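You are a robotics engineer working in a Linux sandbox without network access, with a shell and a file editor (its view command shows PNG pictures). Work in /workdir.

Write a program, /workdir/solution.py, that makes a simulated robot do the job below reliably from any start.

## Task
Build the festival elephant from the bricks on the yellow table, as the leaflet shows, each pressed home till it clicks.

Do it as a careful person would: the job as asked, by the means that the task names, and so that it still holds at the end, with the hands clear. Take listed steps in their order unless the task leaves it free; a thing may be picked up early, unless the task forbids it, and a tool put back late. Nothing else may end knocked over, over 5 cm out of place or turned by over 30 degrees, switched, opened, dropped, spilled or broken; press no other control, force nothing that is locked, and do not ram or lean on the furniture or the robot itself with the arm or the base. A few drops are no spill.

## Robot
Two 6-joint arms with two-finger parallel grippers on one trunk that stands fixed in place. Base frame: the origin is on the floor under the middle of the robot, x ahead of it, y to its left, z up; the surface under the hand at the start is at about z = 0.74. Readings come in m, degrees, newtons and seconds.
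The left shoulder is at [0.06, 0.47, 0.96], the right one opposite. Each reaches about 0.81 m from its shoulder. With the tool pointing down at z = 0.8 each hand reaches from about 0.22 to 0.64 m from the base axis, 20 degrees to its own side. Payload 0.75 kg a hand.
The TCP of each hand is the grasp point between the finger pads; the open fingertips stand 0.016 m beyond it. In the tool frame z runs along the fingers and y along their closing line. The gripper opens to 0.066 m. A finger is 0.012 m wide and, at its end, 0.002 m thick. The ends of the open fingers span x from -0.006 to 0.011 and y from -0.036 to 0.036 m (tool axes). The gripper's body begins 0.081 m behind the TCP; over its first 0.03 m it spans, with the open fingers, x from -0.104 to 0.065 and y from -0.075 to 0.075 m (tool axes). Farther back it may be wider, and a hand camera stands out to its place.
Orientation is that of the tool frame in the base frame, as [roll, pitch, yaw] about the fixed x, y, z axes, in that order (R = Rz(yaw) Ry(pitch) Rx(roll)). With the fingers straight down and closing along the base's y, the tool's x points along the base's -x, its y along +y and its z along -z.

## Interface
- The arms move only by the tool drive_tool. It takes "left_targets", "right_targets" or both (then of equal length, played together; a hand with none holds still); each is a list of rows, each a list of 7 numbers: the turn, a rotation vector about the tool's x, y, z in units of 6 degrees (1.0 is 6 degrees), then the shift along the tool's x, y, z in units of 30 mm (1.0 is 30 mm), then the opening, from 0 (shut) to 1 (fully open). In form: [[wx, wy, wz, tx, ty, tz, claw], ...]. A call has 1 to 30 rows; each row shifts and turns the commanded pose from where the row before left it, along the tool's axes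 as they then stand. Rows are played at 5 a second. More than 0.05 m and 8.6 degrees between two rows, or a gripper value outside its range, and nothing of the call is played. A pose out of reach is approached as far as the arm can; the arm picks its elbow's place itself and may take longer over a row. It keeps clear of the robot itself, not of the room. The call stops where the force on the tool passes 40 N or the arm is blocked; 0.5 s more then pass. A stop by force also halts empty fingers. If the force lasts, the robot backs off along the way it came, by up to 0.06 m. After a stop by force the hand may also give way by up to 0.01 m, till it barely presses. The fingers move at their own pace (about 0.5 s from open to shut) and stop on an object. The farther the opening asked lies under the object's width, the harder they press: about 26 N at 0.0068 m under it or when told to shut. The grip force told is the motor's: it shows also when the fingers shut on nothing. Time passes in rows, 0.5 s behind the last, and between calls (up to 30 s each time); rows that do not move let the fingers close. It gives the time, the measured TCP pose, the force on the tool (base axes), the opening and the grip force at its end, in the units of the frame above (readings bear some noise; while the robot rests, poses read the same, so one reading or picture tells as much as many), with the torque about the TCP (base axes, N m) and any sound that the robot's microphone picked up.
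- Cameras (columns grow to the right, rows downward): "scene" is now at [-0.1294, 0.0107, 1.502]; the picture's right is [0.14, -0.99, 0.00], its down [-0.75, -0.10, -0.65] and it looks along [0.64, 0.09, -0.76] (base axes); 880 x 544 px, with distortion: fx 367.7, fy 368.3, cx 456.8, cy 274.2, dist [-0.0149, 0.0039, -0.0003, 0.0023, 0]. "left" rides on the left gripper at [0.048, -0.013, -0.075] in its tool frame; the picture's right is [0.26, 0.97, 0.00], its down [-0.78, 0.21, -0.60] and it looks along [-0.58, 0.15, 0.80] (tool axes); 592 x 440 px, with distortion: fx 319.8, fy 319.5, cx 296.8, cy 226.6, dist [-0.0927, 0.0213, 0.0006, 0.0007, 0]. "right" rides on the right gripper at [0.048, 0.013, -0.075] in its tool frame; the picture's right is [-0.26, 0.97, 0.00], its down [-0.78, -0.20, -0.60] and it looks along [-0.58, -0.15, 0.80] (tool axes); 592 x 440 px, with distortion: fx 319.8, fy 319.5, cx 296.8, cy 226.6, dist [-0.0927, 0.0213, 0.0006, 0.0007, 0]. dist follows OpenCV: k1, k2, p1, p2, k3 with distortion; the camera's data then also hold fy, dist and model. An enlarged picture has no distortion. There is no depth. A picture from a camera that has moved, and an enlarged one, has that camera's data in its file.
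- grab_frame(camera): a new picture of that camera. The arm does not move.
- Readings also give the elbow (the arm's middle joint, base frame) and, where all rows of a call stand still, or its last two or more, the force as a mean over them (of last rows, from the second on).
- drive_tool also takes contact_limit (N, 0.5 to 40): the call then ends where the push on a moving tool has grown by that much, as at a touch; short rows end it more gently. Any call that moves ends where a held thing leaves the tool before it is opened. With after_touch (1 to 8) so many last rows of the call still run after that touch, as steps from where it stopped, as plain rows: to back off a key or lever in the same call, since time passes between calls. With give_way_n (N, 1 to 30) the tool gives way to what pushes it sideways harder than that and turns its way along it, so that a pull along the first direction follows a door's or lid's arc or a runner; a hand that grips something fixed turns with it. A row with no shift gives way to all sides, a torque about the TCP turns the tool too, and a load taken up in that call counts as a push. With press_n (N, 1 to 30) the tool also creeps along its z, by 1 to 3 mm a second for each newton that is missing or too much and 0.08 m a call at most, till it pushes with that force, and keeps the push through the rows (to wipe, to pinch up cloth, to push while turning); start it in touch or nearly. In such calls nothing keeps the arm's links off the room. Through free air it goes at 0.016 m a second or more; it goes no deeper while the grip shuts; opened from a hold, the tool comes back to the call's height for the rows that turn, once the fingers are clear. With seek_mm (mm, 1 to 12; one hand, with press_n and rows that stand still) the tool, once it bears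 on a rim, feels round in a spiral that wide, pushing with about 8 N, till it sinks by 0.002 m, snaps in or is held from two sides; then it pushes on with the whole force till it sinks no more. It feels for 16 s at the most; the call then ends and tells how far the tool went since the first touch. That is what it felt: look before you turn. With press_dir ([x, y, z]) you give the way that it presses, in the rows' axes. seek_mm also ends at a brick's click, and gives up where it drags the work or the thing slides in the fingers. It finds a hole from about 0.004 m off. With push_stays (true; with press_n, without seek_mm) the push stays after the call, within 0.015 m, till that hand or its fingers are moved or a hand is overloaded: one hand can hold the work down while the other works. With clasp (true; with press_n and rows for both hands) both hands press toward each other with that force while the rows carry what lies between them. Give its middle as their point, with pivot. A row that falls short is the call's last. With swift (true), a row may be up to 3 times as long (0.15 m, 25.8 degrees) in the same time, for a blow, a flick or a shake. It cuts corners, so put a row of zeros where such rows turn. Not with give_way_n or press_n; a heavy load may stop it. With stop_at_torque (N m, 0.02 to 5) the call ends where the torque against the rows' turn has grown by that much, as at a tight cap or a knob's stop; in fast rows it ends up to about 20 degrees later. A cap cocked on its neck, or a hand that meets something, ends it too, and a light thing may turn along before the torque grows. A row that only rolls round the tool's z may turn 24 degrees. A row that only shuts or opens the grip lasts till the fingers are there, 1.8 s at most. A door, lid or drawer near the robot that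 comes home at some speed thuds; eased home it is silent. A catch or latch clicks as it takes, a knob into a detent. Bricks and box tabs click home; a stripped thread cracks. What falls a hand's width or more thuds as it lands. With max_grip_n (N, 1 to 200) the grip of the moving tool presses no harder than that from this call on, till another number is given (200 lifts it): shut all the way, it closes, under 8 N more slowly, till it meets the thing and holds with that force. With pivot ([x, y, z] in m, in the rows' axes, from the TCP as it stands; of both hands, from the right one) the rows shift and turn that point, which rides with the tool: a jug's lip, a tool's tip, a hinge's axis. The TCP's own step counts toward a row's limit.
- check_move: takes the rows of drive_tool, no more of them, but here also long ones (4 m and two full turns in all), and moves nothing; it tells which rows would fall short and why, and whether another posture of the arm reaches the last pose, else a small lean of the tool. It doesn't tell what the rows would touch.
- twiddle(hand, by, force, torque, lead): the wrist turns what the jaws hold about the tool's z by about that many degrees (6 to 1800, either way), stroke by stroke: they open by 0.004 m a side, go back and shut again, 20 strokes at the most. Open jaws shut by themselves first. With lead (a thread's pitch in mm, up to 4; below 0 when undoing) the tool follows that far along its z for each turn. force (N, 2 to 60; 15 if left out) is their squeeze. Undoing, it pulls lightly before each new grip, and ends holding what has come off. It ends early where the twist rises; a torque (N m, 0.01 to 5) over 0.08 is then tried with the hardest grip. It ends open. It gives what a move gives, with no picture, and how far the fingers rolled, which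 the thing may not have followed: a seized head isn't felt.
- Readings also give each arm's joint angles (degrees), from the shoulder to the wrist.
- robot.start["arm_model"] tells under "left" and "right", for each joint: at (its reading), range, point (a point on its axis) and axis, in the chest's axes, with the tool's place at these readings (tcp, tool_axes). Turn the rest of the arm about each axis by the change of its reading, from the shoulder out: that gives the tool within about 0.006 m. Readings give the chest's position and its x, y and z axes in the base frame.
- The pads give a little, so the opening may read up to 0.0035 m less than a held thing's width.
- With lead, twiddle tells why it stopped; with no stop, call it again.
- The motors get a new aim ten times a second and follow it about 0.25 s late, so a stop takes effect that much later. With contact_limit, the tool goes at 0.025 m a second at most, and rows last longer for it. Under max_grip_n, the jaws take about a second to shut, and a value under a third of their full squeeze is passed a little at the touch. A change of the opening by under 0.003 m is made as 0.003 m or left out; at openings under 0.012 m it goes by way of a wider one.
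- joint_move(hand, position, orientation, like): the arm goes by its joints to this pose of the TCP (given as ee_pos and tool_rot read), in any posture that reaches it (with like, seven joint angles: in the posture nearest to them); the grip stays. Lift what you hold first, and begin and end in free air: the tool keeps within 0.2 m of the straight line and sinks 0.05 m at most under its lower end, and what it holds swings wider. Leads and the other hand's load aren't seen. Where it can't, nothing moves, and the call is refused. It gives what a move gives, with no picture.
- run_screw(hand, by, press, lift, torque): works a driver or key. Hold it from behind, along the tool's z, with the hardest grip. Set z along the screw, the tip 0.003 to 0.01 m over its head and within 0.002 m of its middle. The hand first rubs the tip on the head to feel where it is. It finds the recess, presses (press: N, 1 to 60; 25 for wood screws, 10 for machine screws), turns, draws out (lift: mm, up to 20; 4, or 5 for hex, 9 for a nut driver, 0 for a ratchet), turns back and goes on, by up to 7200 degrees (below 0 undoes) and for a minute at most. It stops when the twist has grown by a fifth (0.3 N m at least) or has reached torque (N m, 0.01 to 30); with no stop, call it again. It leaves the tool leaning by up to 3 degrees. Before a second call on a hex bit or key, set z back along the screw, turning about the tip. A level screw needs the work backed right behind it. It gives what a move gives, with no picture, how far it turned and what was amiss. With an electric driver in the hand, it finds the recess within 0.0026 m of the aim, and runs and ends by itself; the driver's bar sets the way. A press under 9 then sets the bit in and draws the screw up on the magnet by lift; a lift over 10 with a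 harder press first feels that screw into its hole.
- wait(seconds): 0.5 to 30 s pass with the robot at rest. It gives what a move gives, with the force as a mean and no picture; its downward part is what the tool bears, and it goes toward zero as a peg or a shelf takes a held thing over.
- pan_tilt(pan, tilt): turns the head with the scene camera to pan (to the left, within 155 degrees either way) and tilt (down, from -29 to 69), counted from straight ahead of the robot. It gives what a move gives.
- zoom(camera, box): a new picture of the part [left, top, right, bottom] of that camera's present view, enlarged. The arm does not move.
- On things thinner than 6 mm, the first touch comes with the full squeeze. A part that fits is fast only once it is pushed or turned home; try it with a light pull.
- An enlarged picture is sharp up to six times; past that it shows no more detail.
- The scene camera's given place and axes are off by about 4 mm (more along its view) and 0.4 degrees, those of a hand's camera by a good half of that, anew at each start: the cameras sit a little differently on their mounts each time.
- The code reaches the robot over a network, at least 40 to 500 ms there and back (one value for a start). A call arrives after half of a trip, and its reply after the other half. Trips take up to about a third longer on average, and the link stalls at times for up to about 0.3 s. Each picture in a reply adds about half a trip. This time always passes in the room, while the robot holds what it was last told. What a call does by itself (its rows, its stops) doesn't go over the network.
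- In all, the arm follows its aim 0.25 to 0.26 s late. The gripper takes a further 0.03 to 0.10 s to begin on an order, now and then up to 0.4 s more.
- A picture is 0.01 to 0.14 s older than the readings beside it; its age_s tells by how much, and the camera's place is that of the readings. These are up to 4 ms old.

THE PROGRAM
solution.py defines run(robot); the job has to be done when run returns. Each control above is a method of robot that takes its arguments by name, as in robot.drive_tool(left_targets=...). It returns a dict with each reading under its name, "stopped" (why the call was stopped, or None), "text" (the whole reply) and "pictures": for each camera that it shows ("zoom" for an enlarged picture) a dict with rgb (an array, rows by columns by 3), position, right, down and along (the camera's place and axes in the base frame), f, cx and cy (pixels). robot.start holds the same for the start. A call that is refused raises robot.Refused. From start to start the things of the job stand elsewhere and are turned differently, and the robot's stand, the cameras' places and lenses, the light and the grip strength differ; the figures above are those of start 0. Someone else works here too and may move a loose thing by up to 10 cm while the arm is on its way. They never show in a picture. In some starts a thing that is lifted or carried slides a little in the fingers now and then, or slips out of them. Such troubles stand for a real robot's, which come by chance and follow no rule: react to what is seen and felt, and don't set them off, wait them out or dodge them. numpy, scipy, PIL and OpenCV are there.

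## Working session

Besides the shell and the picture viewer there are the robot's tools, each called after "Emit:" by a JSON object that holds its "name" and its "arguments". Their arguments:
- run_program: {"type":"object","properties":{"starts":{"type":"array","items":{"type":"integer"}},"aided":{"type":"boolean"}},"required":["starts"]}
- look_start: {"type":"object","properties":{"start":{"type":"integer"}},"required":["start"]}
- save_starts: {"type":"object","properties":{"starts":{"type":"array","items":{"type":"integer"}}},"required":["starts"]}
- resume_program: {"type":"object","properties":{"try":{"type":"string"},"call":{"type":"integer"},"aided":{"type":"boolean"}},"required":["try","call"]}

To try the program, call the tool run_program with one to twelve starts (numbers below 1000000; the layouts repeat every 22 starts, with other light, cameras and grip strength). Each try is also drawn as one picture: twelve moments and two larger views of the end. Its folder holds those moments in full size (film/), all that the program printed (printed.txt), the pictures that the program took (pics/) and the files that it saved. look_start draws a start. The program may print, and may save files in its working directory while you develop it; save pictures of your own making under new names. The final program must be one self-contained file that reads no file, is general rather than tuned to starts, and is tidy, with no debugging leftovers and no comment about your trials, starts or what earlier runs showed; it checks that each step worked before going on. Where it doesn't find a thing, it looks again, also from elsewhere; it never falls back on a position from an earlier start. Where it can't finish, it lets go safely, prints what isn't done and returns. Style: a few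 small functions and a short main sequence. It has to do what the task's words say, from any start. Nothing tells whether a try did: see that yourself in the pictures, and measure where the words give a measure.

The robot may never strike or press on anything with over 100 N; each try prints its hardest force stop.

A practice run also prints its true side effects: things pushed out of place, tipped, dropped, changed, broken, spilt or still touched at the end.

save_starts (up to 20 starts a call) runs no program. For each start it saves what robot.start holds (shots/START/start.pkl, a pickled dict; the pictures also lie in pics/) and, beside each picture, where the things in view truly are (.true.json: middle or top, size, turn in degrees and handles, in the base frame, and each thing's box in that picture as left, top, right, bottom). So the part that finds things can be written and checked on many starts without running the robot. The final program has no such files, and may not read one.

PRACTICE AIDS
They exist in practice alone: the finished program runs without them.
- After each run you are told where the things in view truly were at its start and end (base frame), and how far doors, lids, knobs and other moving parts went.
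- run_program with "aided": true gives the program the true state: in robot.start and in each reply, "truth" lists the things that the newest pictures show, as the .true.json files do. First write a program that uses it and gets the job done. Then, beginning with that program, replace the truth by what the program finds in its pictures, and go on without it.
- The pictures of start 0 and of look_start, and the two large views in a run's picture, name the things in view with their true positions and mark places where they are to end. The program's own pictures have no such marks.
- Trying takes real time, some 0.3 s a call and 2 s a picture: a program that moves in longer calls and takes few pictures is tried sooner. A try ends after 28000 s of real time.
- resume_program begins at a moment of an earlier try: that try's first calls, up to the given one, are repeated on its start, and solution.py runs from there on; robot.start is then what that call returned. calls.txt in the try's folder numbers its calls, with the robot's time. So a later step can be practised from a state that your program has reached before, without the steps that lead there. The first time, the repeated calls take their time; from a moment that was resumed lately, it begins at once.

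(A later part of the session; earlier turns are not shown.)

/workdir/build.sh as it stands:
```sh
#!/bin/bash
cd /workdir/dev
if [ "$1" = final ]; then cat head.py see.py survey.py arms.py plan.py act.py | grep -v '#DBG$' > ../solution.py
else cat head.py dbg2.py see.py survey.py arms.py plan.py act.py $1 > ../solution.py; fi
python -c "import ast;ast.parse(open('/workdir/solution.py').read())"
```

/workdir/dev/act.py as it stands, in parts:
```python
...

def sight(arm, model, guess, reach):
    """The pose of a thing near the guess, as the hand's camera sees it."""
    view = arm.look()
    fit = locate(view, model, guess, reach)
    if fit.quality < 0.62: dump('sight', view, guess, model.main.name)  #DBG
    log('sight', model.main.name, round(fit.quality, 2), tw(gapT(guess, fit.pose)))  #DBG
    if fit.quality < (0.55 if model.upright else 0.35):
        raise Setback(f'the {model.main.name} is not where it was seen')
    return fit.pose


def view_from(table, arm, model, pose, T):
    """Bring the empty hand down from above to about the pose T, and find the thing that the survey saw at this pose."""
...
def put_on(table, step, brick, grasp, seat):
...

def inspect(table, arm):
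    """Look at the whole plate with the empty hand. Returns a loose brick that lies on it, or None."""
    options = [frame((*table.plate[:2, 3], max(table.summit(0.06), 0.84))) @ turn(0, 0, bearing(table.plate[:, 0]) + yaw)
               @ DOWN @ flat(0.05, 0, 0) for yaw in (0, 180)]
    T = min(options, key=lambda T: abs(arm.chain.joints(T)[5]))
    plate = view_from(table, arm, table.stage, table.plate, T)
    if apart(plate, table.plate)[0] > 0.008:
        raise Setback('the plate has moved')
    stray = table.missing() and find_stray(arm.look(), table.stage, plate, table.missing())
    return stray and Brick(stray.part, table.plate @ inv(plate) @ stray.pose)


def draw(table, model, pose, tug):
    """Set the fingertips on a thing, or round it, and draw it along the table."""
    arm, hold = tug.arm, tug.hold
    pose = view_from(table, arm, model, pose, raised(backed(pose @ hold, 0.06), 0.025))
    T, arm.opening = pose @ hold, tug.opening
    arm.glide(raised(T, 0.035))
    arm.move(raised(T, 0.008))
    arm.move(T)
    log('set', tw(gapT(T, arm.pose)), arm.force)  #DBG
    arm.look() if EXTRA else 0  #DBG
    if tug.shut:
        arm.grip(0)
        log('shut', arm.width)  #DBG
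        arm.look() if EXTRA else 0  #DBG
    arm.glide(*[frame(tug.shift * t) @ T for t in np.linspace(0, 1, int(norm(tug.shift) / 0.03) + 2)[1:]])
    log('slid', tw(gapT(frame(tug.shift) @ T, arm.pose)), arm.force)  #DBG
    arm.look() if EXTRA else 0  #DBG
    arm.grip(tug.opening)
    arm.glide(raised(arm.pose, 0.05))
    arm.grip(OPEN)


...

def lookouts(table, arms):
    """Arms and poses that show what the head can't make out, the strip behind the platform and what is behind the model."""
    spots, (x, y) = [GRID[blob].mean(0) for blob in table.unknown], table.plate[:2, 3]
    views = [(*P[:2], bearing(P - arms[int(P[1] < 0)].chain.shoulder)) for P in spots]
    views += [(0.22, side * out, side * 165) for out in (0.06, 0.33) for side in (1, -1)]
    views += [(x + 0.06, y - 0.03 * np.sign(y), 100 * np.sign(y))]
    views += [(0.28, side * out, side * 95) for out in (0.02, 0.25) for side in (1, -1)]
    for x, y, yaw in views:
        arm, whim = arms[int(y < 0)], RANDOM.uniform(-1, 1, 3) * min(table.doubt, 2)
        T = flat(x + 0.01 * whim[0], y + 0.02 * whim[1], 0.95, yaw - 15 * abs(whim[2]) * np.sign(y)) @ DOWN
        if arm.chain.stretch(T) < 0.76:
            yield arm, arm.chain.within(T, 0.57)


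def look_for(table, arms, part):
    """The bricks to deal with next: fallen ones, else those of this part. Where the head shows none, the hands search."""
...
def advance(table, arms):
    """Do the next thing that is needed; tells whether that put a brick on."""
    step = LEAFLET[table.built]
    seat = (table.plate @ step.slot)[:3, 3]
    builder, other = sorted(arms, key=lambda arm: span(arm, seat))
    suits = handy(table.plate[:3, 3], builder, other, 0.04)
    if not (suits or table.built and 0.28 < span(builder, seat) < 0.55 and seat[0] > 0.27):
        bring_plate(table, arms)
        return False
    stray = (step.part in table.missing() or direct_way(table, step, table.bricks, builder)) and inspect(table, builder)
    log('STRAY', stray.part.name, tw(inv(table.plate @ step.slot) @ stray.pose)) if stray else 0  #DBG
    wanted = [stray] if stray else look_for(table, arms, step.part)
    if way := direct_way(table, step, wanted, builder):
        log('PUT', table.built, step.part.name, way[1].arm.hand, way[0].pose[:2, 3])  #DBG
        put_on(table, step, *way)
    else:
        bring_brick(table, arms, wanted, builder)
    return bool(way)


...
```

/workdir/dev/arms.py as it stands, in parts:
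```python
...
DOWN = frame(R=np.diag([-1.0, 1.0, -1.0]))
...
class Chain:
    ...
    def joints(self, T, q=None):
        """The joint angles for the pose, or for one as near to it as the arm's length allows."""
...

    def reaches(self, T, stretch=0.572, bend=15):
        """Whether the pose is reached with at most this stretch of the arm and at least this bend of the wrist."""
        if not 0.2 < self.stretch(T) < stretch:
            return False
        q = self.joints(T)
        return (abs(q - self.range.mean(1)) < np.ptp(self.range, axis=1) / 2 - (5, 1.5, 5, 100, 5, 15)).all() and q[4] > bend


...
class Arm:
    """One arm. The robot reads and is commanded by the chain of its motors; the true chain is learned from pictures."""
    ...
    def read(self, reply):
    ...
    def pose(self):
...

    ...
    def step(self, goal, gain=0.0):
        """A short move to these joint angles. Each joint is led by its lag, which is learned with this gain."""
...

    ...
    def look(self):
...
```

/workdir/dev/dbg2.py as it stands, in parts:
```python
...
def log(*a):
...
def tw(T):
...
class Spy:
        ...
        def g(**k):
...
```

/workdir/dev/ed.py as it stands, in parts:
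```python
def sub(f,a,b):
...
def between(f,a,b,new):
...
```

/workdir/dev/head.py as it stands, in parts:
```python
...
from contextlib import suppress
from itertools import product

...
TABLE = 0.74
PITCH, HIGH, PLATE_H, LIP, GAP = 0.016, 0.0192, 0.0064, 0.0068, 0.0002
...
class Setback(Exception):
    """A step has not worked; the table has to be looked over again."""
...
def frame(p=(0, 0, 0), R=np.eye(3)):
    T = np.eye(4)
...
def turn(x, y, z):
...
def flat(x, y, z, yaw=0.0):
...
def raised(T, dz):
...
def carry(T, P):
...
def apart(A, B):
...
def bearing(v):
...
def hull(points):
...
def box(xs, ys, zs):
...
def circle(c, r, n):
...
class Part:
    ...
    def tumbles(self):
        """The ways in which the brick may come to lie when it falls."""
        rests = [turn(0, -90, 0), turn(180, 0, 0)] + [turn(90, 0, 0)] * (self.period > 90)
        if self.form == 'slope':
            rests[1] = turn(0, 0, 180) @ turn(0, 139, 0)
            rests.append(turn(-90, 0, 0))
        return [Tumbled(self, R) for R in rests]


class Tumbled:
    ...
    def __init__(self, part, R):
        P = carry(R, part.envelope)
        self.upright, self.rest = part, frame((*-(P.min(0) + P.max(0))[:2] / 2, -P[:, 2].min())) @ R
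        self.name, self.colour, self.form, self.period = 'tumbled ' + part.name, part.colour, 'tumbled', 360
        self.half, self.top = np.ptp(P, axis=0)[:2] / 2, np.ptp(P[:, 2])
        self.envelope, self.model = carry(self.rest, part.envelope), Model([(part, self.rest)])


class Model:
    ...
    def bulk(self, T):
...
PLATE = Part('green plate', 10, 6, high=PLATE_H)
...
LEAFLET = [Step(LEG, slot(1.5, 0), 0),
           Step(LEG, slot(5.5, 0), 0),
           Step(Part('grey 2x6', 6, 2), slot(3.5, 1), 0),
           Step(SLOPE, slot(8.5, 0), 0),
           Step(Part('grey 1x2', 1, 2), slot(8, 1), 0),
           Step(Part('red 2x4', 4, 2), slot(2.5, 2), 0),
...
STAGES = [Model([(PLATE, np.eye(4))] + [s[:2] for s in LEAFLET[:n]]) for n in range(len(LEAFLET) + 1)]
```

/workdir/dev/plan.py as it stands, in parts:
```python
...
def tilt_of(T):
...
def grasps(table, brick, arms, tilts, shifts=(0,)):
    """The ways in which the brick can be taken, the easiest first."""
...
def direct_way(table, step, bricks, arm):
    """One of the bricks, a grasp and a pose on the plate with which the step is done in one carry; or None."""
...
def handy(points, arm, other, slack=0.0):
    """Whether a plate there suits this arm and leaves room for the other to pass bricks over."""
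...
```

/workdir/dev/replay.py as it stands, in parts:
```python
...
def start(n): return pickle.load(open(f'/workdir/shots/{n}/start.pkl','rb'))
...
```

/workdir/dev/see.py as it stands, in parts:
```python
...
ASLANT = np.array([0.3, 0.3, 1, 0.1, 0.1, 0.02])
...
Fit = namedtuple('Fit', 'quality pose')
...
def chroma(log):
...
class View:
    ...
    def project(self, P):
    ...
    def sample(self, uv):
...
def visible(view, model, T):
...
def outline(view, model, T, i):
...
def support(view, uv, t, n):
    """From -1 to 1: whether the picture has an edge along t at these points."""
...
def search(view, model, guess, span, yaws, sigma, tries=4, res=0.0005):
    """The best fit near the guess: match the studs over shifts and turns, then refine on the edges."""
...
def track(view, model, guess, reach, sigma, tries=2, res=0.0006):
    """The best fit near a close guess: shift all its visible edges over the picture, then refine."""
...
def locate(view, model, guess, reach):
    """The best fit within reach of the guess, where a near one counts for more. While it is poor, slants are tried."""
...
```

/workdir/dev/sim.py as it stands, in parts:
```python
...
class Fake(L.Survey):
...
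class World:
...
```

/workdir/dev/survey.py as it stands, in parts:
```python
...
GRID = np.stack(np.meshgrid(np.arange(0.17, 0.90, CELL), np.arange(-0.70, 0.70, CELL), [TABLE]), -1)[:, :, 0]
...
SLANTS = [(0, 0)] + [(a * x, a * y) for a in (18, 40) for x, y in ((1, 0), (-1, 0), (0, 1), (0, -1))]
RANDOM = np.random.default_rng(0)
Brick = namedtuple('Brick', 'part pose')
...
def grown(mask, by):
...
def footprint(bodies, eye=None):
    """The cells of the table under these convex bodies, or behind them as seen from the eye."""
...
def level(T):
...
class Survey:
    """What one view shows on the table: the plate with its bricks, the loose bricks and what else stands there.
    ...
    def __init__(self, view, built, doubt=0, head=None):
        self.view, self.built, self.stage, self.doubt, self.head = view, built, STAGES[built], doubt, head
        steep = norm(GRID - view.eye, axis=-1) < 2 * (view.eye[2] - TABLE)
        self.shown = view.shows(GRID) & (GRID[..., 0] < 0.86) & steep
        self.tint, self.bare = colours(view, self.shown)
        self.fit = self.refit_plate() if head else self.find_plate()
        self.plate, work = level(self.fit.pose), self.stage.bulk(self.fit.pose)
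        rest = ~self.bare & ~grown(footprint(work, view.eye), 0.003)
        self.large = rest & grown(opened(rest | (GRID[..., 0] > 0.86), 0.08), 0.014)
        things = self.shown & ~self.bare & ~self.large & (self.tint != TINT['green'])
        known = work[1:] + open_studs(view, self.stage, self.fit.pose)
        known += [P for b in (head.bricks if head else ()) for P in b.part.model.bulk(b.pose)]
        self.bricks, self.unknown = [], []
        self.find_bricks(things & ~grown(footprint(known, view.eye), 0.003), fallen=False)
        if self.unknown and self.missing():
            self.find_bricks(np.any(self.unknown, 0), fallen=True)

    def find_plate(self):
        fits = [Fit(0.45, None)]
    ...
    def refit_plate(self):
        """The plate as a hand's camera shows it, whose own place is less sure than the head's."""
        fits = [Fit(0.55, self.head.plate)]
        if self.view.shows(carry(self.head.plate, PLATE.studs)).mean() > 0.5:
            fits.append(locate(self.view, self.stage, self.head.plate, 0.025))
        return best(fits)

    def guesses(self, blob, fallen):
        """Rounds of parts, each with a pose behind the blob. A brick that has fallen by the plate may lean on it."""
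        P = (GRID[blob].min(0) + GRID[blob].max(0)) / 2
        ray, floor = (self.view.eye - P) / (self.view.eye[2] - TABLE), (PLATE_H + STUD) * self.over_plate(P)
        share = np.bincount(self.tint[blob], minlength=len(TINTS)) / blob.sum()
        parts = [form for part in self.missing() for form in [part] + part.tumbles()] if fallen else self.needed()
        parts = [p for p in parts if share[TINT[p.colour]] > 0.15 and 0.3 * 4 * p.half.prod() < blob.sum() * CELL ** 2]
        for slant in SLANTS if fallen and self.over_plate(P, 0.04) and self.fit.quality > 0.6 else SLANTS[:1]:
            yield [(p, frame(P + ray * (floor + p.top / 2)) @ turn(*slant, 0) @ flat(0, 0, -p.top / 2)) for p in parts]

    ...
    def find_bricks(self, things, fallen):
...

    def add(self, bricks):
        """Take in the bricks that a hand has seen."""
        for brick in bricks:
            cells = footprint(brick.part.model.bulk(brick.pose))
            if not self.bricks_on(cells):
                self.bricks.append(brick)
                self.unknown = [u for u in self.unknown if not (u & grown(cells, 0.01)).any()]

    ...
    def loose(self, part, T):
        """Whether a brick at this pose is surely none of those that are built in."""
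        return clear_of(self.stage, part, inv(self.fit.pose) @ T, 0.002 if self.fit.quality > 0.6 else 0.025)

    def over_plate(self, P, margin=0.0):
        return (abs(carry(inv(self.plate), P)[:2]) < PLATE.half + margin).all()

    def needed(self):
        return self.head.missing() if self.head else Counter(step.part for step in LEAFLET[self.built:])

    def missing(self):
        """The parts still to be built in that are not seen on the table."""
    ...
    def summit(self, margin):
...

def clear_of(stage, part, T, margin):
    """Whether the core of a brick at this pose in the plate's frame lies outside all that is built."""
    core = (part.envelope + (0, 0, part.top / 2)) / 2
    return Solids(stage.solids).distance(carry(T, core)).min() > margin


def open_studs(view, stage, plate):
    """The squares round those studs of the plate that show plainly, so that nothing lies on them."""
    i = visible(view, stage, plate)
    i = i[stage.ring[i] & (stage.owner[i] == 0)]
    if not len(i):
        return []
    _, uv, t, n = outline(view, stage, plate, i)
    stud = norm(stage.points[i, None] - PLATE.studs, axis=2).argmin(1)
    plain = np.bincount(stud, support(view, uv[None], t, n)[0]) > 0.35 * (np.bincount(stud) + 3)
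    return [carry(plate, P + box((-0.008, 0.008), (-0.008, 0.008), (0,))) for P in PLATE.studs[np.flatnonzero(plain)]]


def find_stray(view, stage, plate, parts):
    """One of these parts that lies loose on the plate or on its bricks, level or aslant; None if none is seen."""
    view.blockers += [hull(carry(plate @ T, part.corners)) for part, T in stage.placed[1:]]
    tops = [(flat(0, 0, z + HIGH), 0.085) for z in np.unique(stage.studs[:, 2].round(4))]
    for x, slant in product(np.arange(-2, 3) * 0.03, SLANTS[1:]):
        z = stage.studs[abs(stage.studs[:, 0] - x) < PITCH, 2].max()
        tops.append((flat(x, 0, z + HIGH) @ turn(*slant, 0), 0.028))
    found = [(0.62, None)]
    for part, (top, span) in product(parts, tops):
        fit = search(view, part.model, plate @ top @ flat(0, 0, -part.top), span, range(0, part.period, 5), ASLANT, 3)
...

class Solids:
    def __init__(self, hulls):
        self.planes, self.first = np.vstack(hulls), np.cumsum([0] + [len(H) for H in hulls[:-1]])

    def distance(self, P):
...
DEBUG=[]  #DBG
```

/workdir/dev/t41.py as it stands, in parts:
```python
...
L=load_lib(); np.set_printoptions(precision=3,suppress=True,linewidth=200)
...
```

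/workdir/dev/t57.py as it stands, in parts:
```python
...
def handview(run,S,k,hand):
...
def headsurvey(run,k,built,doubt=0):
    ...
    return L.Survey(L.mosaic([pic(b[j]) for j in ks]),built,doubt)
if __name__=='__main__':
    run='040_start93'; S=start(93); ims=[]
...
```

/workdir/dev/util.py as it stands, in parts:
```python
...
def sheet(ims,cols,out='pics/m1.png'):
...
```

View /workdir/pics/m1.png

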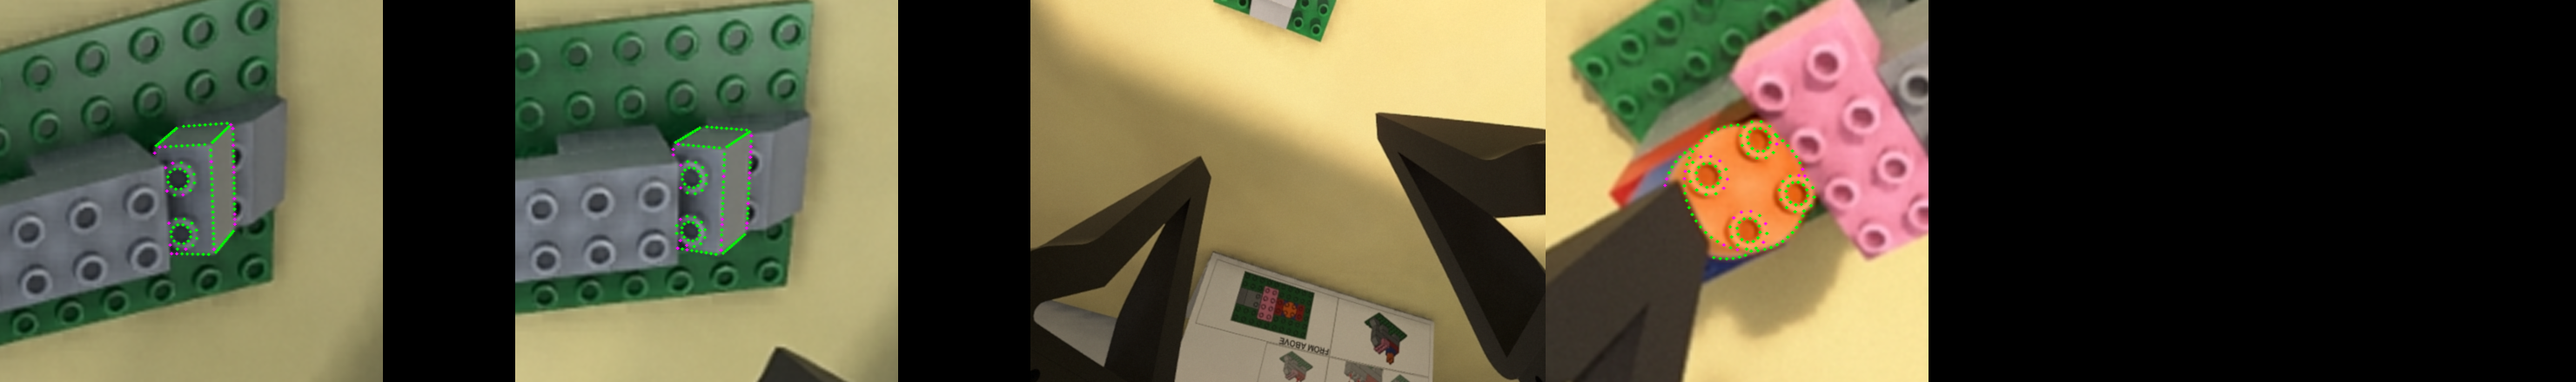

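```bash
cd /workdir/dev && python - <<'E'
from ed import *
sub('head.py','''            rests.append(turn(-90, 0, 0))
''','''            rests.append(turn(-90, 0, 0))
        if self.form == 'round':
            rests += [rests[0] @ turn(0, 0, roll) for roll in range(10, 90, 10)]
''')
sub('head.py','P = carry(R, part.envelope)\n','P = carry(R, part.model.points)\n')
between('survey.py','def clear_of(','class Solids:','''def open_studs(view, stage, plate):
    """The squares round those studs of the plate that show plainly, so that nothing lies on them."""
    i = visible(view, stage, plate)
    i = i[stage.ring[i] & (stage.owner[i] == 0)]
    if not len(i):
        return []
    _, uv, t, n = outline(view, stage, plate, i)
    stud = norm(stage.points[i, None] - PLATE.studs, axis=2).argmin(1)
    plain = np.bincount(stud, support(view, uv[None], t, n)[0]) > 0.35 * (np.bincount(stud) + 3)
    return [carry(plate, P + box((-0.008, 0.008), (-0.008, 0.008), (0,))) for P in PLATE.studs[np.flatnonzero(plain)]]


def perches(stage):
    """Where the top of a brick may be that has fallen on the work, level or aslant, and how far from there."""
    for z in np.unique(stage.studs[:, 2].round(4)):
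        yield flat(0, 0, z + HIGH), 0.085
    for x, slant in product(np.arange(-2, 3) * 0.03, SLANTS[1:]):
        yield flat(x, 0, stage.studs[abs(stage.studs[:, 0] - x) < PITCH, 2].max() + HIGH) @ turn(*slant, 0), 0.028


''')
between('survey.py','    def add(self, bricks):','        """Take in','''    def find_stray(self):
        """A brick that has fallen on the work, as a list of one or none. It is placed by the plate as the head saw it."""
        view, plate, found = copy(self.view), self.fit.pose, [(0.6, [])]
        view.blockers = view.blockers + self.walls(plate)
        for part, (top, span) in product(self.missing(), perches(self.stage)):
            fit = search(view, part.model, plate @ top @ flat(0, 0, -part.top), span, range(0, part.period, 5), ASLANT, 3)
            if fit.quality > 0.45:
                fit = track(view, part.model, fit.pose, 0.003, ASLANT)
                T = inv(plate) @ fit.pose
                if self.loose(part, fit.pose) and Solids(self.stage.solids).distance(carry(T, part.model.points)).min() < 0.009:
                    log('   stray', part.name, round(fit.quality, 2), tw(T)) if fit.quality > 0.52 else 0  #DBG
                    found.append((fit.quality, [Brick(part, self.head.plate @ T)]))
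        return max(found, key=lambda f: f[0])[1]

    def add(self, bricks):
''')
between('survey.py','''        """Whether a brick at this pose is surely none''','    def over_plate','''        """Whether a brick at this pose is surely none of those that are built in."""
        core = carry(inv(self.fit.pose) @ T, (part.envelope + (0, 0, part.top / 2)) / 2)
        return Solids(self.stage.solids).distance(core).min() > (0.002 if self.fit.quality > SURE else 0.025)

    def walls(self, plate):
        return [hull(carry(plate @ T, part.corners)) for part, T in self.stage.placed[1:]]

''')
sub('survey.py','self.fit.quality > 0.6 else SLANTS[:1]','self.fit.quality > SURE else SLANTS[:1]')
sub('survey.py','fits = [Fit(0.55, self.head.plate)]','fits = [Fit(SURE, self.head.plate)]')
sub('survey.py','RANDOM = ','SURE = 0.55  # a fit of the plate has to be better than this\nRANDOM = ')
between('survey.py','        known = work[1:] + open_studs','        self.find_bricks(things &','''        self.bricks, self.unknown = [], []
        if head and self.fit.quality > SURE:
            self.bricks += self.find_stray()
        known = work[1:] + open_studs(view, self.stage, self.fit.pose)
        known += [P for b in (head.bricks if head else ()) for P in b.part.model.bulk(b.pose)]
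''')
sub('survey.py','''        self.find_bricks(things & ~grown(footprint(known, view.eye), 0.003), fallen=False)
''','''        if not self.bricks:
            self.find_bricks(things & ~grown(footprint(known, view.eye), 0.003), fallen=False)
''')
sub('head.py','from itertools','from copy import copy\nfrom itertools')
between('act.py','def sight(','    fit = locate(view','''def sight(table, arm, model, guess, reach):
    """The pose of a thing near the guess, as the hand's camera sees it."""
    view = arm.look()
    view.blockers += [] if model is table.stage else table.walls(table.plate)
''')
s=open('act.py').read().replace('sight(arm, model','sight(table, arm, model'); open('act.py','w').write(s)
between('act.py','def inspect(','def draw(','''def check_plate(table, arm):
    """Look along the plate with the empty hand, to see that it is still in its place."""
    options = [frame((*table.plate[:2, 3], max(table.summit(0.06), 0.84))) @ turn(0, 0, bearing(table.plate[:, 0]) + yaw)
               @ DOWN @ flat(0.05, 0, 0) for yaw in (0, 180)]
    if apart(view_from(table, arm, table.stage, table.plate, arm.chain.easiest(options)), table.plate)[0] > 0.008:
        raise Setback('the plate has moved')


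''')
sub('arms.py','    def reaches(self','''    def easiest(self, poses):
        return min(poses, key=lambda T: abs(self.joints(T)[5]))

    def reaches(self''')
between('act.py','def lookouts(','    views = [(*P[:2]','''def lookouts(table, arms):
    """Arms and poses that show the top of the work, what the head can't make out, and what is behind platform and work."""
    spots, (x, y) = [GRID[blob].mean(0) for blob in table.unknown], table.plate[:2, 3]
    arm, lean = arms[int(y < 0)], RANDOM.uniform(-22, 22, 2) * (table.doubt > 1)
    eye = raised(table.plate, max(table.summit(0) - TABLE, 0.07)) @ turn(*lean, 0) @ flat(0, 0, 0.15)
    yield arm, arm.chain.easiest([eye @ turn(0, 0, yaw) @ DOWN @ turn(0, 13, 0) @ frame(-arm.mount[:3, 3]) for yaw in (90, -90)])
''')
between('act.py','    stray = (step.part in','        put_on(table, step, *way)','''    wanted = look_for(table, arms, step.part)
    if way := direct_way(table, step, wanted, builder):
        check_plate(table, builder)
        log('PUT', table.built, step.part.name, way[1].arm.hand, way[0].pose[:2, 3])  #DBG
''')
E
../build.sh; cat > t60.py <<'E'
from t57 import *
t0=time.time(); H=headsurvey('040_start100',810,10); print([(b.part.name,b.pose[:3,3]) for b in H.bricks],len(H.unknown),time.time()-t0)
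for d in L.DEBUG: print(d)
S=start(100); v=handview('040_start100',S,817,'left'); del L.DEBUG[:]; H.bricks=[]; s=L.Survey(v,10,head=H); print(s.bricks,L.DEBUG)
run='040_start93'; S=start(93)
t0=time.time(); H=headsurvey(run,750,8); print('head',time.time()-t0)
for k in (750,782,827,852,884):
    v=handview(run,S,k,'left'); t0=time.time(); del L.DEBUG[:]
    s=L.Survey(v,8,head=H); print(k,round(s.fit.quality,2),[(b.part.name,b.pose[:3,3]) for b in s.bricks],round(time.time()-t0),L.DEBUG[-3:],flush=True)
    fs=L.Survey.find_stray; L.Survey.find_stray=lambda s:[]; t0=time.time()
    s=L.Survey(v,8,head=H); print('   without',[(b.part.name,b.pose[:3,3]) for b in s.bricks],round(time.time()-t0),L.DEBUG[-3:],flush=True); L.Survey.find_stray=fs
E
time python t60.py
```

```text
[('tumbled orange round', array([0.305, 0.05 , 0.74 ]))] 0 31.18225383758545
('tumbled orange round', [-1, 0, 0], np.float64(0.76), np.float64(0.95), np.float64(2.71), array([0.305, 0.05 , 0.739]))
('tumbled orange round', [-1, 0, 0], np.float64(0.63), np.float64(0.96), np.float64(2.58), array([0.305, 0.05 , 0.739]))
[] []
head 19.340577125549316
750 0.64 [('grey slope', array([0.428, 0.188, 0.807]))] 14 []
   without [] 157 []
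782 0.69 [('grey slope', array([0.428, 0.188, 0.807]))] 10 []
   without [] 163 []
827 0.65 [('grey slope', array([0.428, 0.188, 0.808]))] 16 []
Still running in the background as job /tmp/bash_jobs.1000/0f769217d08e (pid 5019).
```

```bash
kill -- -$(cat /tmp/bash_jobs.1000/0f769217d08e/pid); cd /workdir && python summ.py 040_start89 | tail -12 | cut -c1-160; python summ.py 040_start96 | awk '!(/SWEEP/ && /\[\]:/)' | tail -12 | cut -c1-160; grep -m2 "SWEEP.*tumbled blue" runs/040_start96/log.txt; cat dev/sim.py | head -70
```

```text
485 PUT 6 2x4 right [.406 -.184]: s81 s8 s79 G......Lp.*p <unk0.498,-0.428,0.578,-0.323,0.597,-0.204,0.314,-0.644> s86
532 PUT 7 pink 2x4 right [.621 -.543]: s87 s86 s84 G.....Lp.*p <unk0.498,-0.428,0.577,-0.332,0.598,-0.202,0.314,-0.644,0.356,-0.52>
573 RELAY slope [.546 -.108] roll 0 right t-10 [.474 -.124]: s83 s8 s75 G <unk0.498,-0.428,0.577,-0.332,0.598,-0.202,0.313,-0.643> s84
602 PUT 8 slope right [.476 -.126]: s76 s76 s75 G....Lp.pp*p <unk0.498,-0.429,0.578,-0.332,0.314,-0.644,0.597,-0.214>
643 RELAY blue 2x2 [.469 .057] roll 0 left t-10 [.378 -.028]: s89 s86 s86 s86 s85 G <unk0.498,-0.429,0.578,-0.332,0.313,-0.644,0.598,-0.213,0.355,-0.522> s85
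678 PUT 9 blue 2x2 right [.38 -.027]: s89 s86 s85 G...Lp.*p <unk0.499,-0.429,0.314,-0.644,0.597,-0.215>
   713 !! no way is found to take the orange round <unk0.499,-0.429,0.313,-0.644,0.355,-0.521,0.598,-0.214>
   722 !! no way is found to take the orange round <unk0.499,-0.429,0.313,-0.644,0.597,-0.216,0.356,-0.52>
   731 !! no way is found to take the orange round <unk0.5,-0.429,0.313,-0.643,0.597,-0.214>
   740 !! no way is found to take the orange round <unk0.499,-0.429,0.312,-0.643,0.597,-0.215,0.355,-0.521>
   749 !! no way is found to take the orange round <unk0.499,-0.429,0.314,-0.644,0.597,-0.215,0.355,-0.522>
   758 !! no way is found to take the orange round <unk0.499,-0.429,0.314,-0.644,0.355,-0.521>
813 PUT 8 slope left [.534 .311]: s79 s76 s76 G...Lp.p*p s76
851 PUT 9 blue 2x2 left [.292 .232]: s87 s86 s86 G
   862 !! the blue 2x2 slipped out s76
898 SWEEP left [.287 .026] [('tumbled blue 2x2', array([.199, .233, .74 ]):
   899 !! no way is found to take the tumbled blue 2x2 s76
921 SWEEP left [.217 .351] [('tumbled blue 2x2', array([.198, .229, .74 ]):
   922 !! no way is found to take the tumbled blue 2x2 s76
959 SWEEP left [.276 .235] [('tumbled blue 2x2', array([.201, .23 , .74 ]):
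   960 !! no way is found to take the tumbled blue 2x2 s76
976 SWEEP left [.211 .074] [('tumbled blue 2x2', array([.199, .232, .74 ]):
   977 !! no way is found to take the tumbled blue 2x2 s76
   1018 !! the blue 2x2 is not to be seen
[898 1304s] SWEEP left [0.287 0.026] [('tumbled blue 2x2', array([0.199, 0.233, 0.74 ]))]
[921 1348s] SWEEP left [0.217 0.351] [('tumbled blue 2x2', array([0.198, 0.229, 0.74 ]))]
"""Planner-only simulation on true layouts (N) or reshuffled ones (N:seed)."""
from replay import *
from util import KIND
import time
L=load_lib(); np.set_printoptions(precision=3,suppress=True,linewidth=200)
PARTS={s.part.name:s.part for s in L.LEAFLET}
EYE=np.array([-0.13,0,1.5])
def layout(n):
    th={}
    for f in glob.glob(f'/workdir/shots/{n}/pics/*.true.json'):
        for t in json.load(open(f))['things']: th[(t['name'],tuple(t['centre']))]=t
    bricks=[];leaf=None
    for t in th.values():
        T=L.flat(*t['centre'][:2],L.TABLE,t['yaw'])
        if 'plate' in t['name']: plate=T
        elif 'leaflet' in t['name']: leaf=t
        elif t['name'] in KIND:
            p=PARTS[KIND[t['name']]]
            bricks.append(L.Brick(p,T))
    return plate,bricks,pickle.load(open('/workdir/dev/leaf.pkl','rb'))[n]
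class Eye: eye=EYE
class Fake(L.Survey):
    def __init__(s,W):
        s.view=Eye; s.built=W.built; s.stage=L.STAGES[W.built]; s.doubt=0; s.plate=W.plate; s.bricks=list(W.bricks); s.unknown=[]; s.head=None
        s.shown=W.shown; s.large=W.large
        s.bare=s.shown&~s.large&~L.footprint([P for b in s.bricks for P in b.part.model.bulk(b.pose)]+s.stage.bulk(s.plate),EYE)
class World:
    def __init__(W,spec):
        n,*seed=map(int,spec.split(':')); W.plate,W.bricks,leaf=layout(n); W.built=0; W.rng=np.random.default_rng(seed or [0]); W.n=n
        W.shown=~L.hidden(EYE,L.GRID,[L.PLATFORM])&(L.GRID[...,0]<0.86)
        W.large=(abs(L.GRID[...,1])>0.66)|~W.shown
        c=np.array(leaf['centre']) if n<10 else np.r_[max(b.pose[0,3] for b in W.bricks)+0.1,np.mean([b.pose[1,3] for b in W.bricks])]; F=L.flat(*c[:2],L.TABLE,leaf['yaw']+90 if abs(L.wrap(leaf['yaw']+90))<90 else leaf['yaw']-90); W.leaf=F
        foot=L.carry(F,L.box((-0.035,0.1),(-0.19,0.19),(0,0.26))); W.large|=L.footprint([foot],EYE)
        if seed:
            spots=[b.pose for b in W.bricks]; out=[]
            for s in sorted(L.LEAFLET,key=lambda s:W.rng.random()):
                for _ in range(3000):
                    p=spots[W.rng.integers(len(spots))][:3,3]+np.r_[W.rng.normal(0,0.03,2),0]; T=L.flat(*p,W.rng.uniform(0,360))
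                    if min(np.hypot(p[0]-.06,abs(p[1])-.47),9)>0.715 or p[0]<0.215: continue
                    m=L.grown(L.footprint(s.part.model.bulk(T)),0.016)
                    if not (m&(L.footprint([P for b in out for P in b.part.model.bulk(b.pose)]+L.STAGES[0].bulk(W.plate))|L.grown(L.footprint([foot]),0.01))).any() and L.carry(T,s.part.corners)[:,0].min()>0.19: break
                out.append(L.Brick(s.part,T))
            W.bricks=out
def simulate(spec):
    W=World(spec); acts=[]
    R=type('R',(),{'start':start(W.n)})(); arms=[L.Arm(R,h) for h in ('left','right')]
    def drop(b): W.bricks=[x for x in W.bricks if x is not b]
    class Load:
        def __init__(s,table,b,g): s.b=b; s.g=g
        def lay(s,place): drop(s.b); W.bricks.append(L.Brick(s.b.part,place@L.flat(*W.rng.normal(0,.002,2),0,W.rng.normal(0,1)))); acts.append('r'+s.g.arm.hand[0]+'%d'%round(np.degrees(np.arccos(min(1,-s.g.hold[2,2])))))
    def draw(table,model,pose,tug):
        new=L.frame(tug.shift*0.88)@pose@L.turn(0,0,W.rng.normal(0,5))
        if model.main is L.PLATE: W.plate=new; acts.append('PLATE%d'%(100*L.norm(tug.shift)))
        else:
            b=[b for b in W.bricks if b.pose is pose][0]; drop(b); W.bricks.append(L.Brick(b.part,new)); acts.append(('TUG' if tug.shut else 'HOOK')+'%d'%round(L.tilt_of(tug.hold)))
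    def put_on(table,step,b,g,seat): drop(b); acts.append('P%d'%W.built)
    L.inspect=lambda *a:None
    L.Load,L.draw,L.put_on,L.log=Load,draw,put_on,lambda *a:0
    fails=0;t0=time.time()
    if len(W.bricks)<11: return print(spec,'only',len(W.bricks))
    while W.built<11 and fails<3 and len(acts)<60:
        t=Fake(W); t.doubt=fails
        try:
            if L.advance(t,arms): W.built+=1; fails=0
        except L.Setback as e: fails+=1; why=str(e); acts.append('!')
    print(spec,'OK' if W.built==11 else 'FAIL',len(acts),'%ds'%(time.time()-t0),' '.join(acts) if W.built<11 or len(acts)>27 or '-v' in sys.argv else ' '.join(a for a in acts if a[0] not in 'r' and not a[1:].isdigit()))
    if W.built<11:
        print('    ',why if fails else 'loop','plate',W.plate[:2,3],[(b.pose[:2,3],round(L.bearing(b.pose[:,0])),round(min(L.span(a,b.pose[:3,3]) for a in arms),3)) for b in W.bricks if b.part is L.LEAFLET[W.built].part],'leaf x',W.leaf[0,3])
        pickle.dump((W.plate,[(b.part.name,b.pose) for b in W.bricks],W.built),open(f'/tmp/fail_{spec}.pkl','wb'))
    sys.stdout.flush()
```

```bash
cd /workdir/dev && cat > t61.py <<'E'
from t57 import *
L.log=print
class Ld:
    def __init__(s,*a): pass
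    def lay(s,p): pass
L.Load=Ld; L.draw=lambda *a:0; L.put_on=lambda *a:0; L.check_plate=lambda *a:0
H=headsurvey('040_start89',713,10); print(H.plate[:2,3],L.bearing(H.plate[:,0]),[(b.part.name,L.tw(L.inv(H.plate)@b.pose),b.pose[:2,3]) for b in H.bricks],len(H.unknown))
R=type('R',(),{'start':start(89)})(); arms=[L.Arm(R,h) for h in ('left','right')]
try: L.advance(H,arms)
except L.Setback as e: print(e)
E
python t61.py; cat > sim2.py <<'E'
"""Planner-only: one brick dropped at random, at a random stage."""
from sim import *
def one(seed):
    rng=np.random.default_rng(seed); n=int(rng.integers(10)); W=World(str(n)); W.built=int(rng.integers(11)); W.rng=rng
    R=type('R',(),{'start':start(n)})(); arms=[L.Arm(R,h) for h in ('left','right')]
    a,o=arms if rng.random()<.5 else arms[::-1]
    P=L.GRID.reshape(-1,3); P=P[L.handy(P,a,o)&(abs(P[:,1])<0.33)]
    for _ in range(50):
        W.plate=L.flat(*P[rng.integers(len(P))],rng.uniform(0,360))
        if not (L.footprint(L.STAGES[0].bulk(W.plate))&W.large).any(): break
    busy=L.grown(L.footprint(L.STAGES[0].bulk(W.plate)),0.018)
    need=L.Counter(s.part for s in L.LEAFLET[W.built+1:]); keep=[]
    for b in W.bricks:
        if need[b.part]>0 and not (L.footprint(b.part.model.bulk(b.pose))&busy).any(): keep.append(b); need[b.part]-=1
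    part=L.LEAFLET[W.built].part; keep=[b for b in keep if b.part is not part]; forms=[part]+part.tumbles()[:4]; form=forms[rng.integers(len(forms))]
    busy=L.footprint(L.STAGES[0].bulk(W.plate)+[P for b in keep for P in b.part.model.bulk(b.pose)])|(W.large&(L.GRID[...,0]>0.4))
    while True:
        p=np.r_[rng.uniform(0.19,0.62),rng.uniform(-.5,.5)] if seed%2 else W.plate[:2,3]+rng.normal(0,0.07,2)
        T=L.flat(*p,L.TABLE,rng.uniform(0,360))
        if p[0]>0.19 and min(L.span(x,T[:3,3]) for x in arms)<0.66 and not (L.footprint(form.model.bulk(T))&busy).any(): break
    W.bricks=keep+[L.Brick(form,T)]; acts=[]; first=(form.name,form.rest[:3,2].round(),T[:2,3],round(L.bearing(T[:,0])),'rel',(L.inv(W.plate)@T)[:2,3])
    def drop(b): W.bricks=[x for x in W.bricks if x is not b]
    def settle(part,B):
        forms=[part]+part.tumbles(); bestf=None
        for f in forms:
            for yaw in range(0,360,part.period if part.form!='round' else 10):
                T=B@L.turn(0,0,yaw)@L.inv(f.rest); s=T[2,2]+0.3*(f is part)
                if bestf is None or s>bestf[0]: bestf=(s,f,T)
        return L.Brick(bestf[1],L.level(bestf[2]))
    class Load:
        def __init__(s,table,b,g): s.b=b; s.g=g
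        def lay(s,place): drop(s.b); W.bricks.append(settle(s.b.part.upright,L.flat(*rng.normal(0,.002,2),0)@place@s.b.part.rest)); acts.append('r%s%d'%(s.g.arm.hand[0],L.apart(s.g.roll,np.eye(4))[1])+'*'*(s.b.part.upright is part))
    def draw(table,model,pose,tug):
        new=L.frame(tug.shift*0.88)@pose@L.turn(0,0,rng.normal(0,5))
        if model.main is L.PLATE: W.plate=new; acts.append('PLATE%d'%(100*L.norm(tug.shift)))
        else:
            b=[b for b in W.bricks if b.pose is pose][0]; drop(b); W.bricks.append(L.Brick(b.part,new)); acts.append(('TUG' if tug.shut else 'HOOK')+'%d'%round(L.tilt_of(tug.hold)))
    L.check_plate=lambda *a:None; L.lookouts=lambda *a:[]
    L.Load,L.draw,L.put_on,L.log=Load,draw,lambda *a:0,lambda *a:0
    fails=0;t0=time.time();ok=False;why=''
    while fails<4 and len(acts)<20 and not ok:
        t=Fake(W); t.doubt=fails+1
        try: ok=L.advance(t,arms)
        except L.Setback as e: fails+=1; why=str(e); acts.append('!')
    if not ok or '-v' in sys.argv: print(seed,'OK' if ok else 'FAIL',W.built,first,' '.join(acts),why[:25],'%ds'%(time.time()-t0),flush=True)
    return ok,W,arms
if __name__=='__main__':
    a,b=map(int,sys.argv[1:3]); print('ok',sum(one(s)[0] for s in range(a,b)),'of',b-a)
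E
tail -3 sim.py; sed -i 's/L.inspect=lambda/L.check_plate=lambda/' sim.py
```

```text
[ 0.495 -0.263] 87.39536226508119 [('orange round', '(-139.6 -67.3 0.0 | 0.0 0.0 -17.4)', array([ 0.556, -0.406]))] 3
no way is found to take the orange round
if __name__=='__main__':
    for spec in sys.argv[1:]:
        if spec[0]!='-': simulate(spec)
```

```bash
cd /workdir/dev && (OMP_NUM_THREADS=1 timeout 560 python sim2.py 0 60 > /tmp/s2a.txt 2>&1 &) ; cat >> t61.py <<'E'
v=H.view; im=v.rgb.copy(); uv=v.project(L.GRID).astype(int)
for m,c in ((H.large,(255,0,0)),(np.any(H.unknown,0),(0,0,255))):
    p=uv[::2,::2][m[::2,::2]]; p=p[(p[:,0]>=0)&(p[:,0]<im.shape[1])&(p[:,1]>=0)&(p[:,1]<im.shape[0])]
    for x,y in p: cv2.circle(im,(int(x),int(y)),1,c,-1)
sheet([im[:,1100:]],1,'../pics/m1.png')
print(L.grasps(H,H.bricks[0],arms,L.TILTS))
E
python t61.py
```

```text
[ 0.495 -0.263] 87.39536226508119 [('orange round', '(-139.6 -67.3 0.0 | 0.0 0.0 -17.4)', array([ 0.556, -0.406]))] 3
no way is found to take the orange round
[]
```

View /workdir/pics/m1.png

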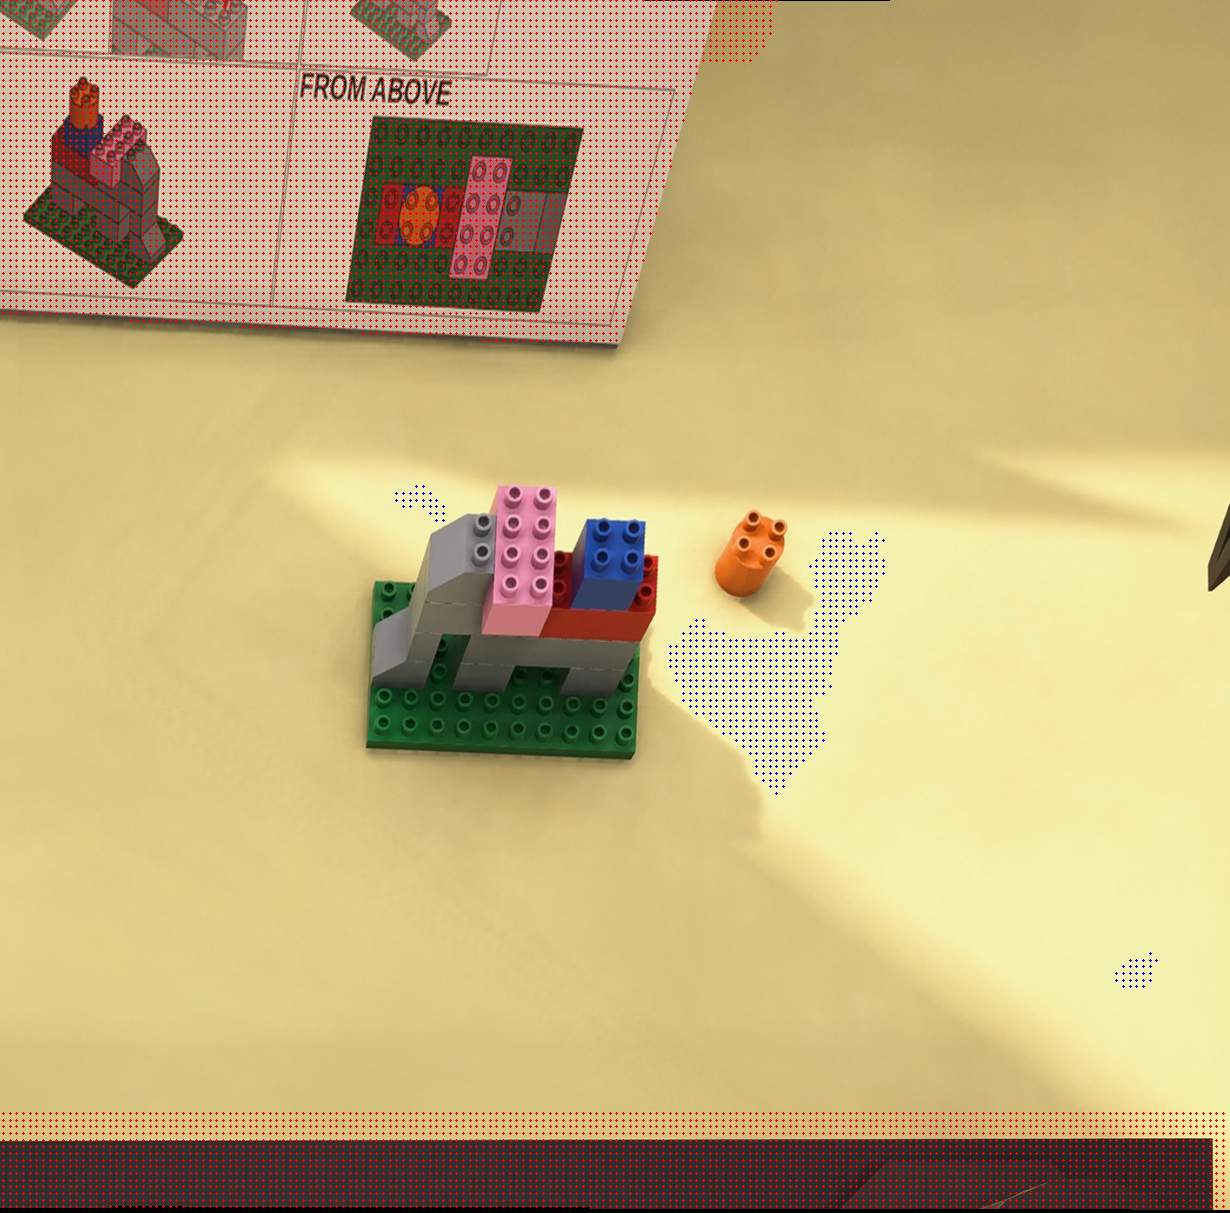

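```bash
cd /workdir/dev && cat > t62.py <<'E'
from t57 import *
H=headsurvey('040_start89',713,10); v=H.view
uv=v.project(L.GRID).astype(np.float32); rgb=cv2.remap(v.rgb,uv,None,cv2.INTER_LINEAR)
log=cv2.GaussianBlur(v.sample(uv),(3,3),0.6); hue=L.chroma(np.log(np.maximum(np.exp(log)-23,1)))
h0=np.median(hue[H.bare],0); print('bare',np.median(rgb[H.bare],0),h0,'max',rgb[H.shown].max(0))
for u in H.unknown: print(np.percentile(rgb[u],[5,50,95],axis=0).tolist(),np.percentile(hue[u]-h0,[5,50,95],axis=0).round(2).tolist())
g=L.footprint(H.stage.bulk(H.plate)[4:5],v.eye)&~H.bare; print('grey',np.median(rgb[g],0),np.percentile(hue[g]-h0,[5,50,95],axis=0).round(2).tolist())
H=headsurvey('040_start101',790,9); v=H.view
uv=v.project(L.GRID).astype(np.float32); rgb=cv2.remap(v.rgb,uv,None,cv2.INTER_LINEAR)
log=cv2.GaussianBlur(v.sample(uv),(3,3),0.6); hue=L.chroma(np.log(np.maximum(np.exp(log)-23,1)))
h0=np.median(hue[H.bare],0); print('bare',np.median(rgb[H.bare],0),h0,'max',rgb[H.shown].max(0))
for u in H.unknown: print(np.percentile(rgb[u],[5,50,95],axis=0).tolist(),np.percentile(hue[u]-h0,[5,50,95],axis=0).round(2).tolist())
E
python t62.py; cat t55.py; cat /tmp/s2a.txt
```

```text
bare [216. 195. 129.] [ 0.088 -0.519] max [255 248 212]
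[[244.0, 241.0, 176.0], [245.0, 243.0, 180.0], [246.0, 245.0, 183.0]] [[-0.1, 0.1], [-0.09, 0.11], [-0.08, 0.12]]
[[244.0, 239.55, 175.0], [245.0, 241.0, 177.0], [246.0, 242.0, 179.0]] [[-0.09, 0.1], [-0.08, 0.1], [-0.08, 0.11]]
[[244.0, 238.0, 175.0], [245.0, 240.0, 176.0], [246.0, 241.0, 178.0]] [[-0.08, 0.1], [-0.08, 0.1], [-0.07, 0.11]]
grey [111. 105.  87.] [[-0.45, 0.08], [-0.07, 0.25], [-0.04, 0.4]]
bare [178. 162. 104.] [ 0.09  -0.534] max [255 255 250]
from replay import *
from util import sheet
L=load_lib(); L.log=lambda *a:0
ims=[]
for a in sys.argv[1:]:
    run,k,b=(a.split(':')+['0','0'])[:3]
    v=L.mosaic([pic(p) for p in surveys(run)[int(k)]])
    S=L.Survey(v,int(b))
    uv=v.project(L.GRID).astype(np.float32)
    im=cv2.remap(v.rgb,uv[...,0],uv[...,1],cv2.INTER_AREA)
    m=im.copy(); m[S.bare]=(255,255,255); m[S.large]=(255,0,0)
    for u in S.unknown: m[u]=(0,255,255)
    print(run,[p.name for p in S.missing()],len(S.unknown),round(S.fit.quality,2))
    ims+=[x.transpose(1,0,2)[::-1,::-1] for x in (im,m)]
sheet(ims,2,'../pics/m1.png')
```

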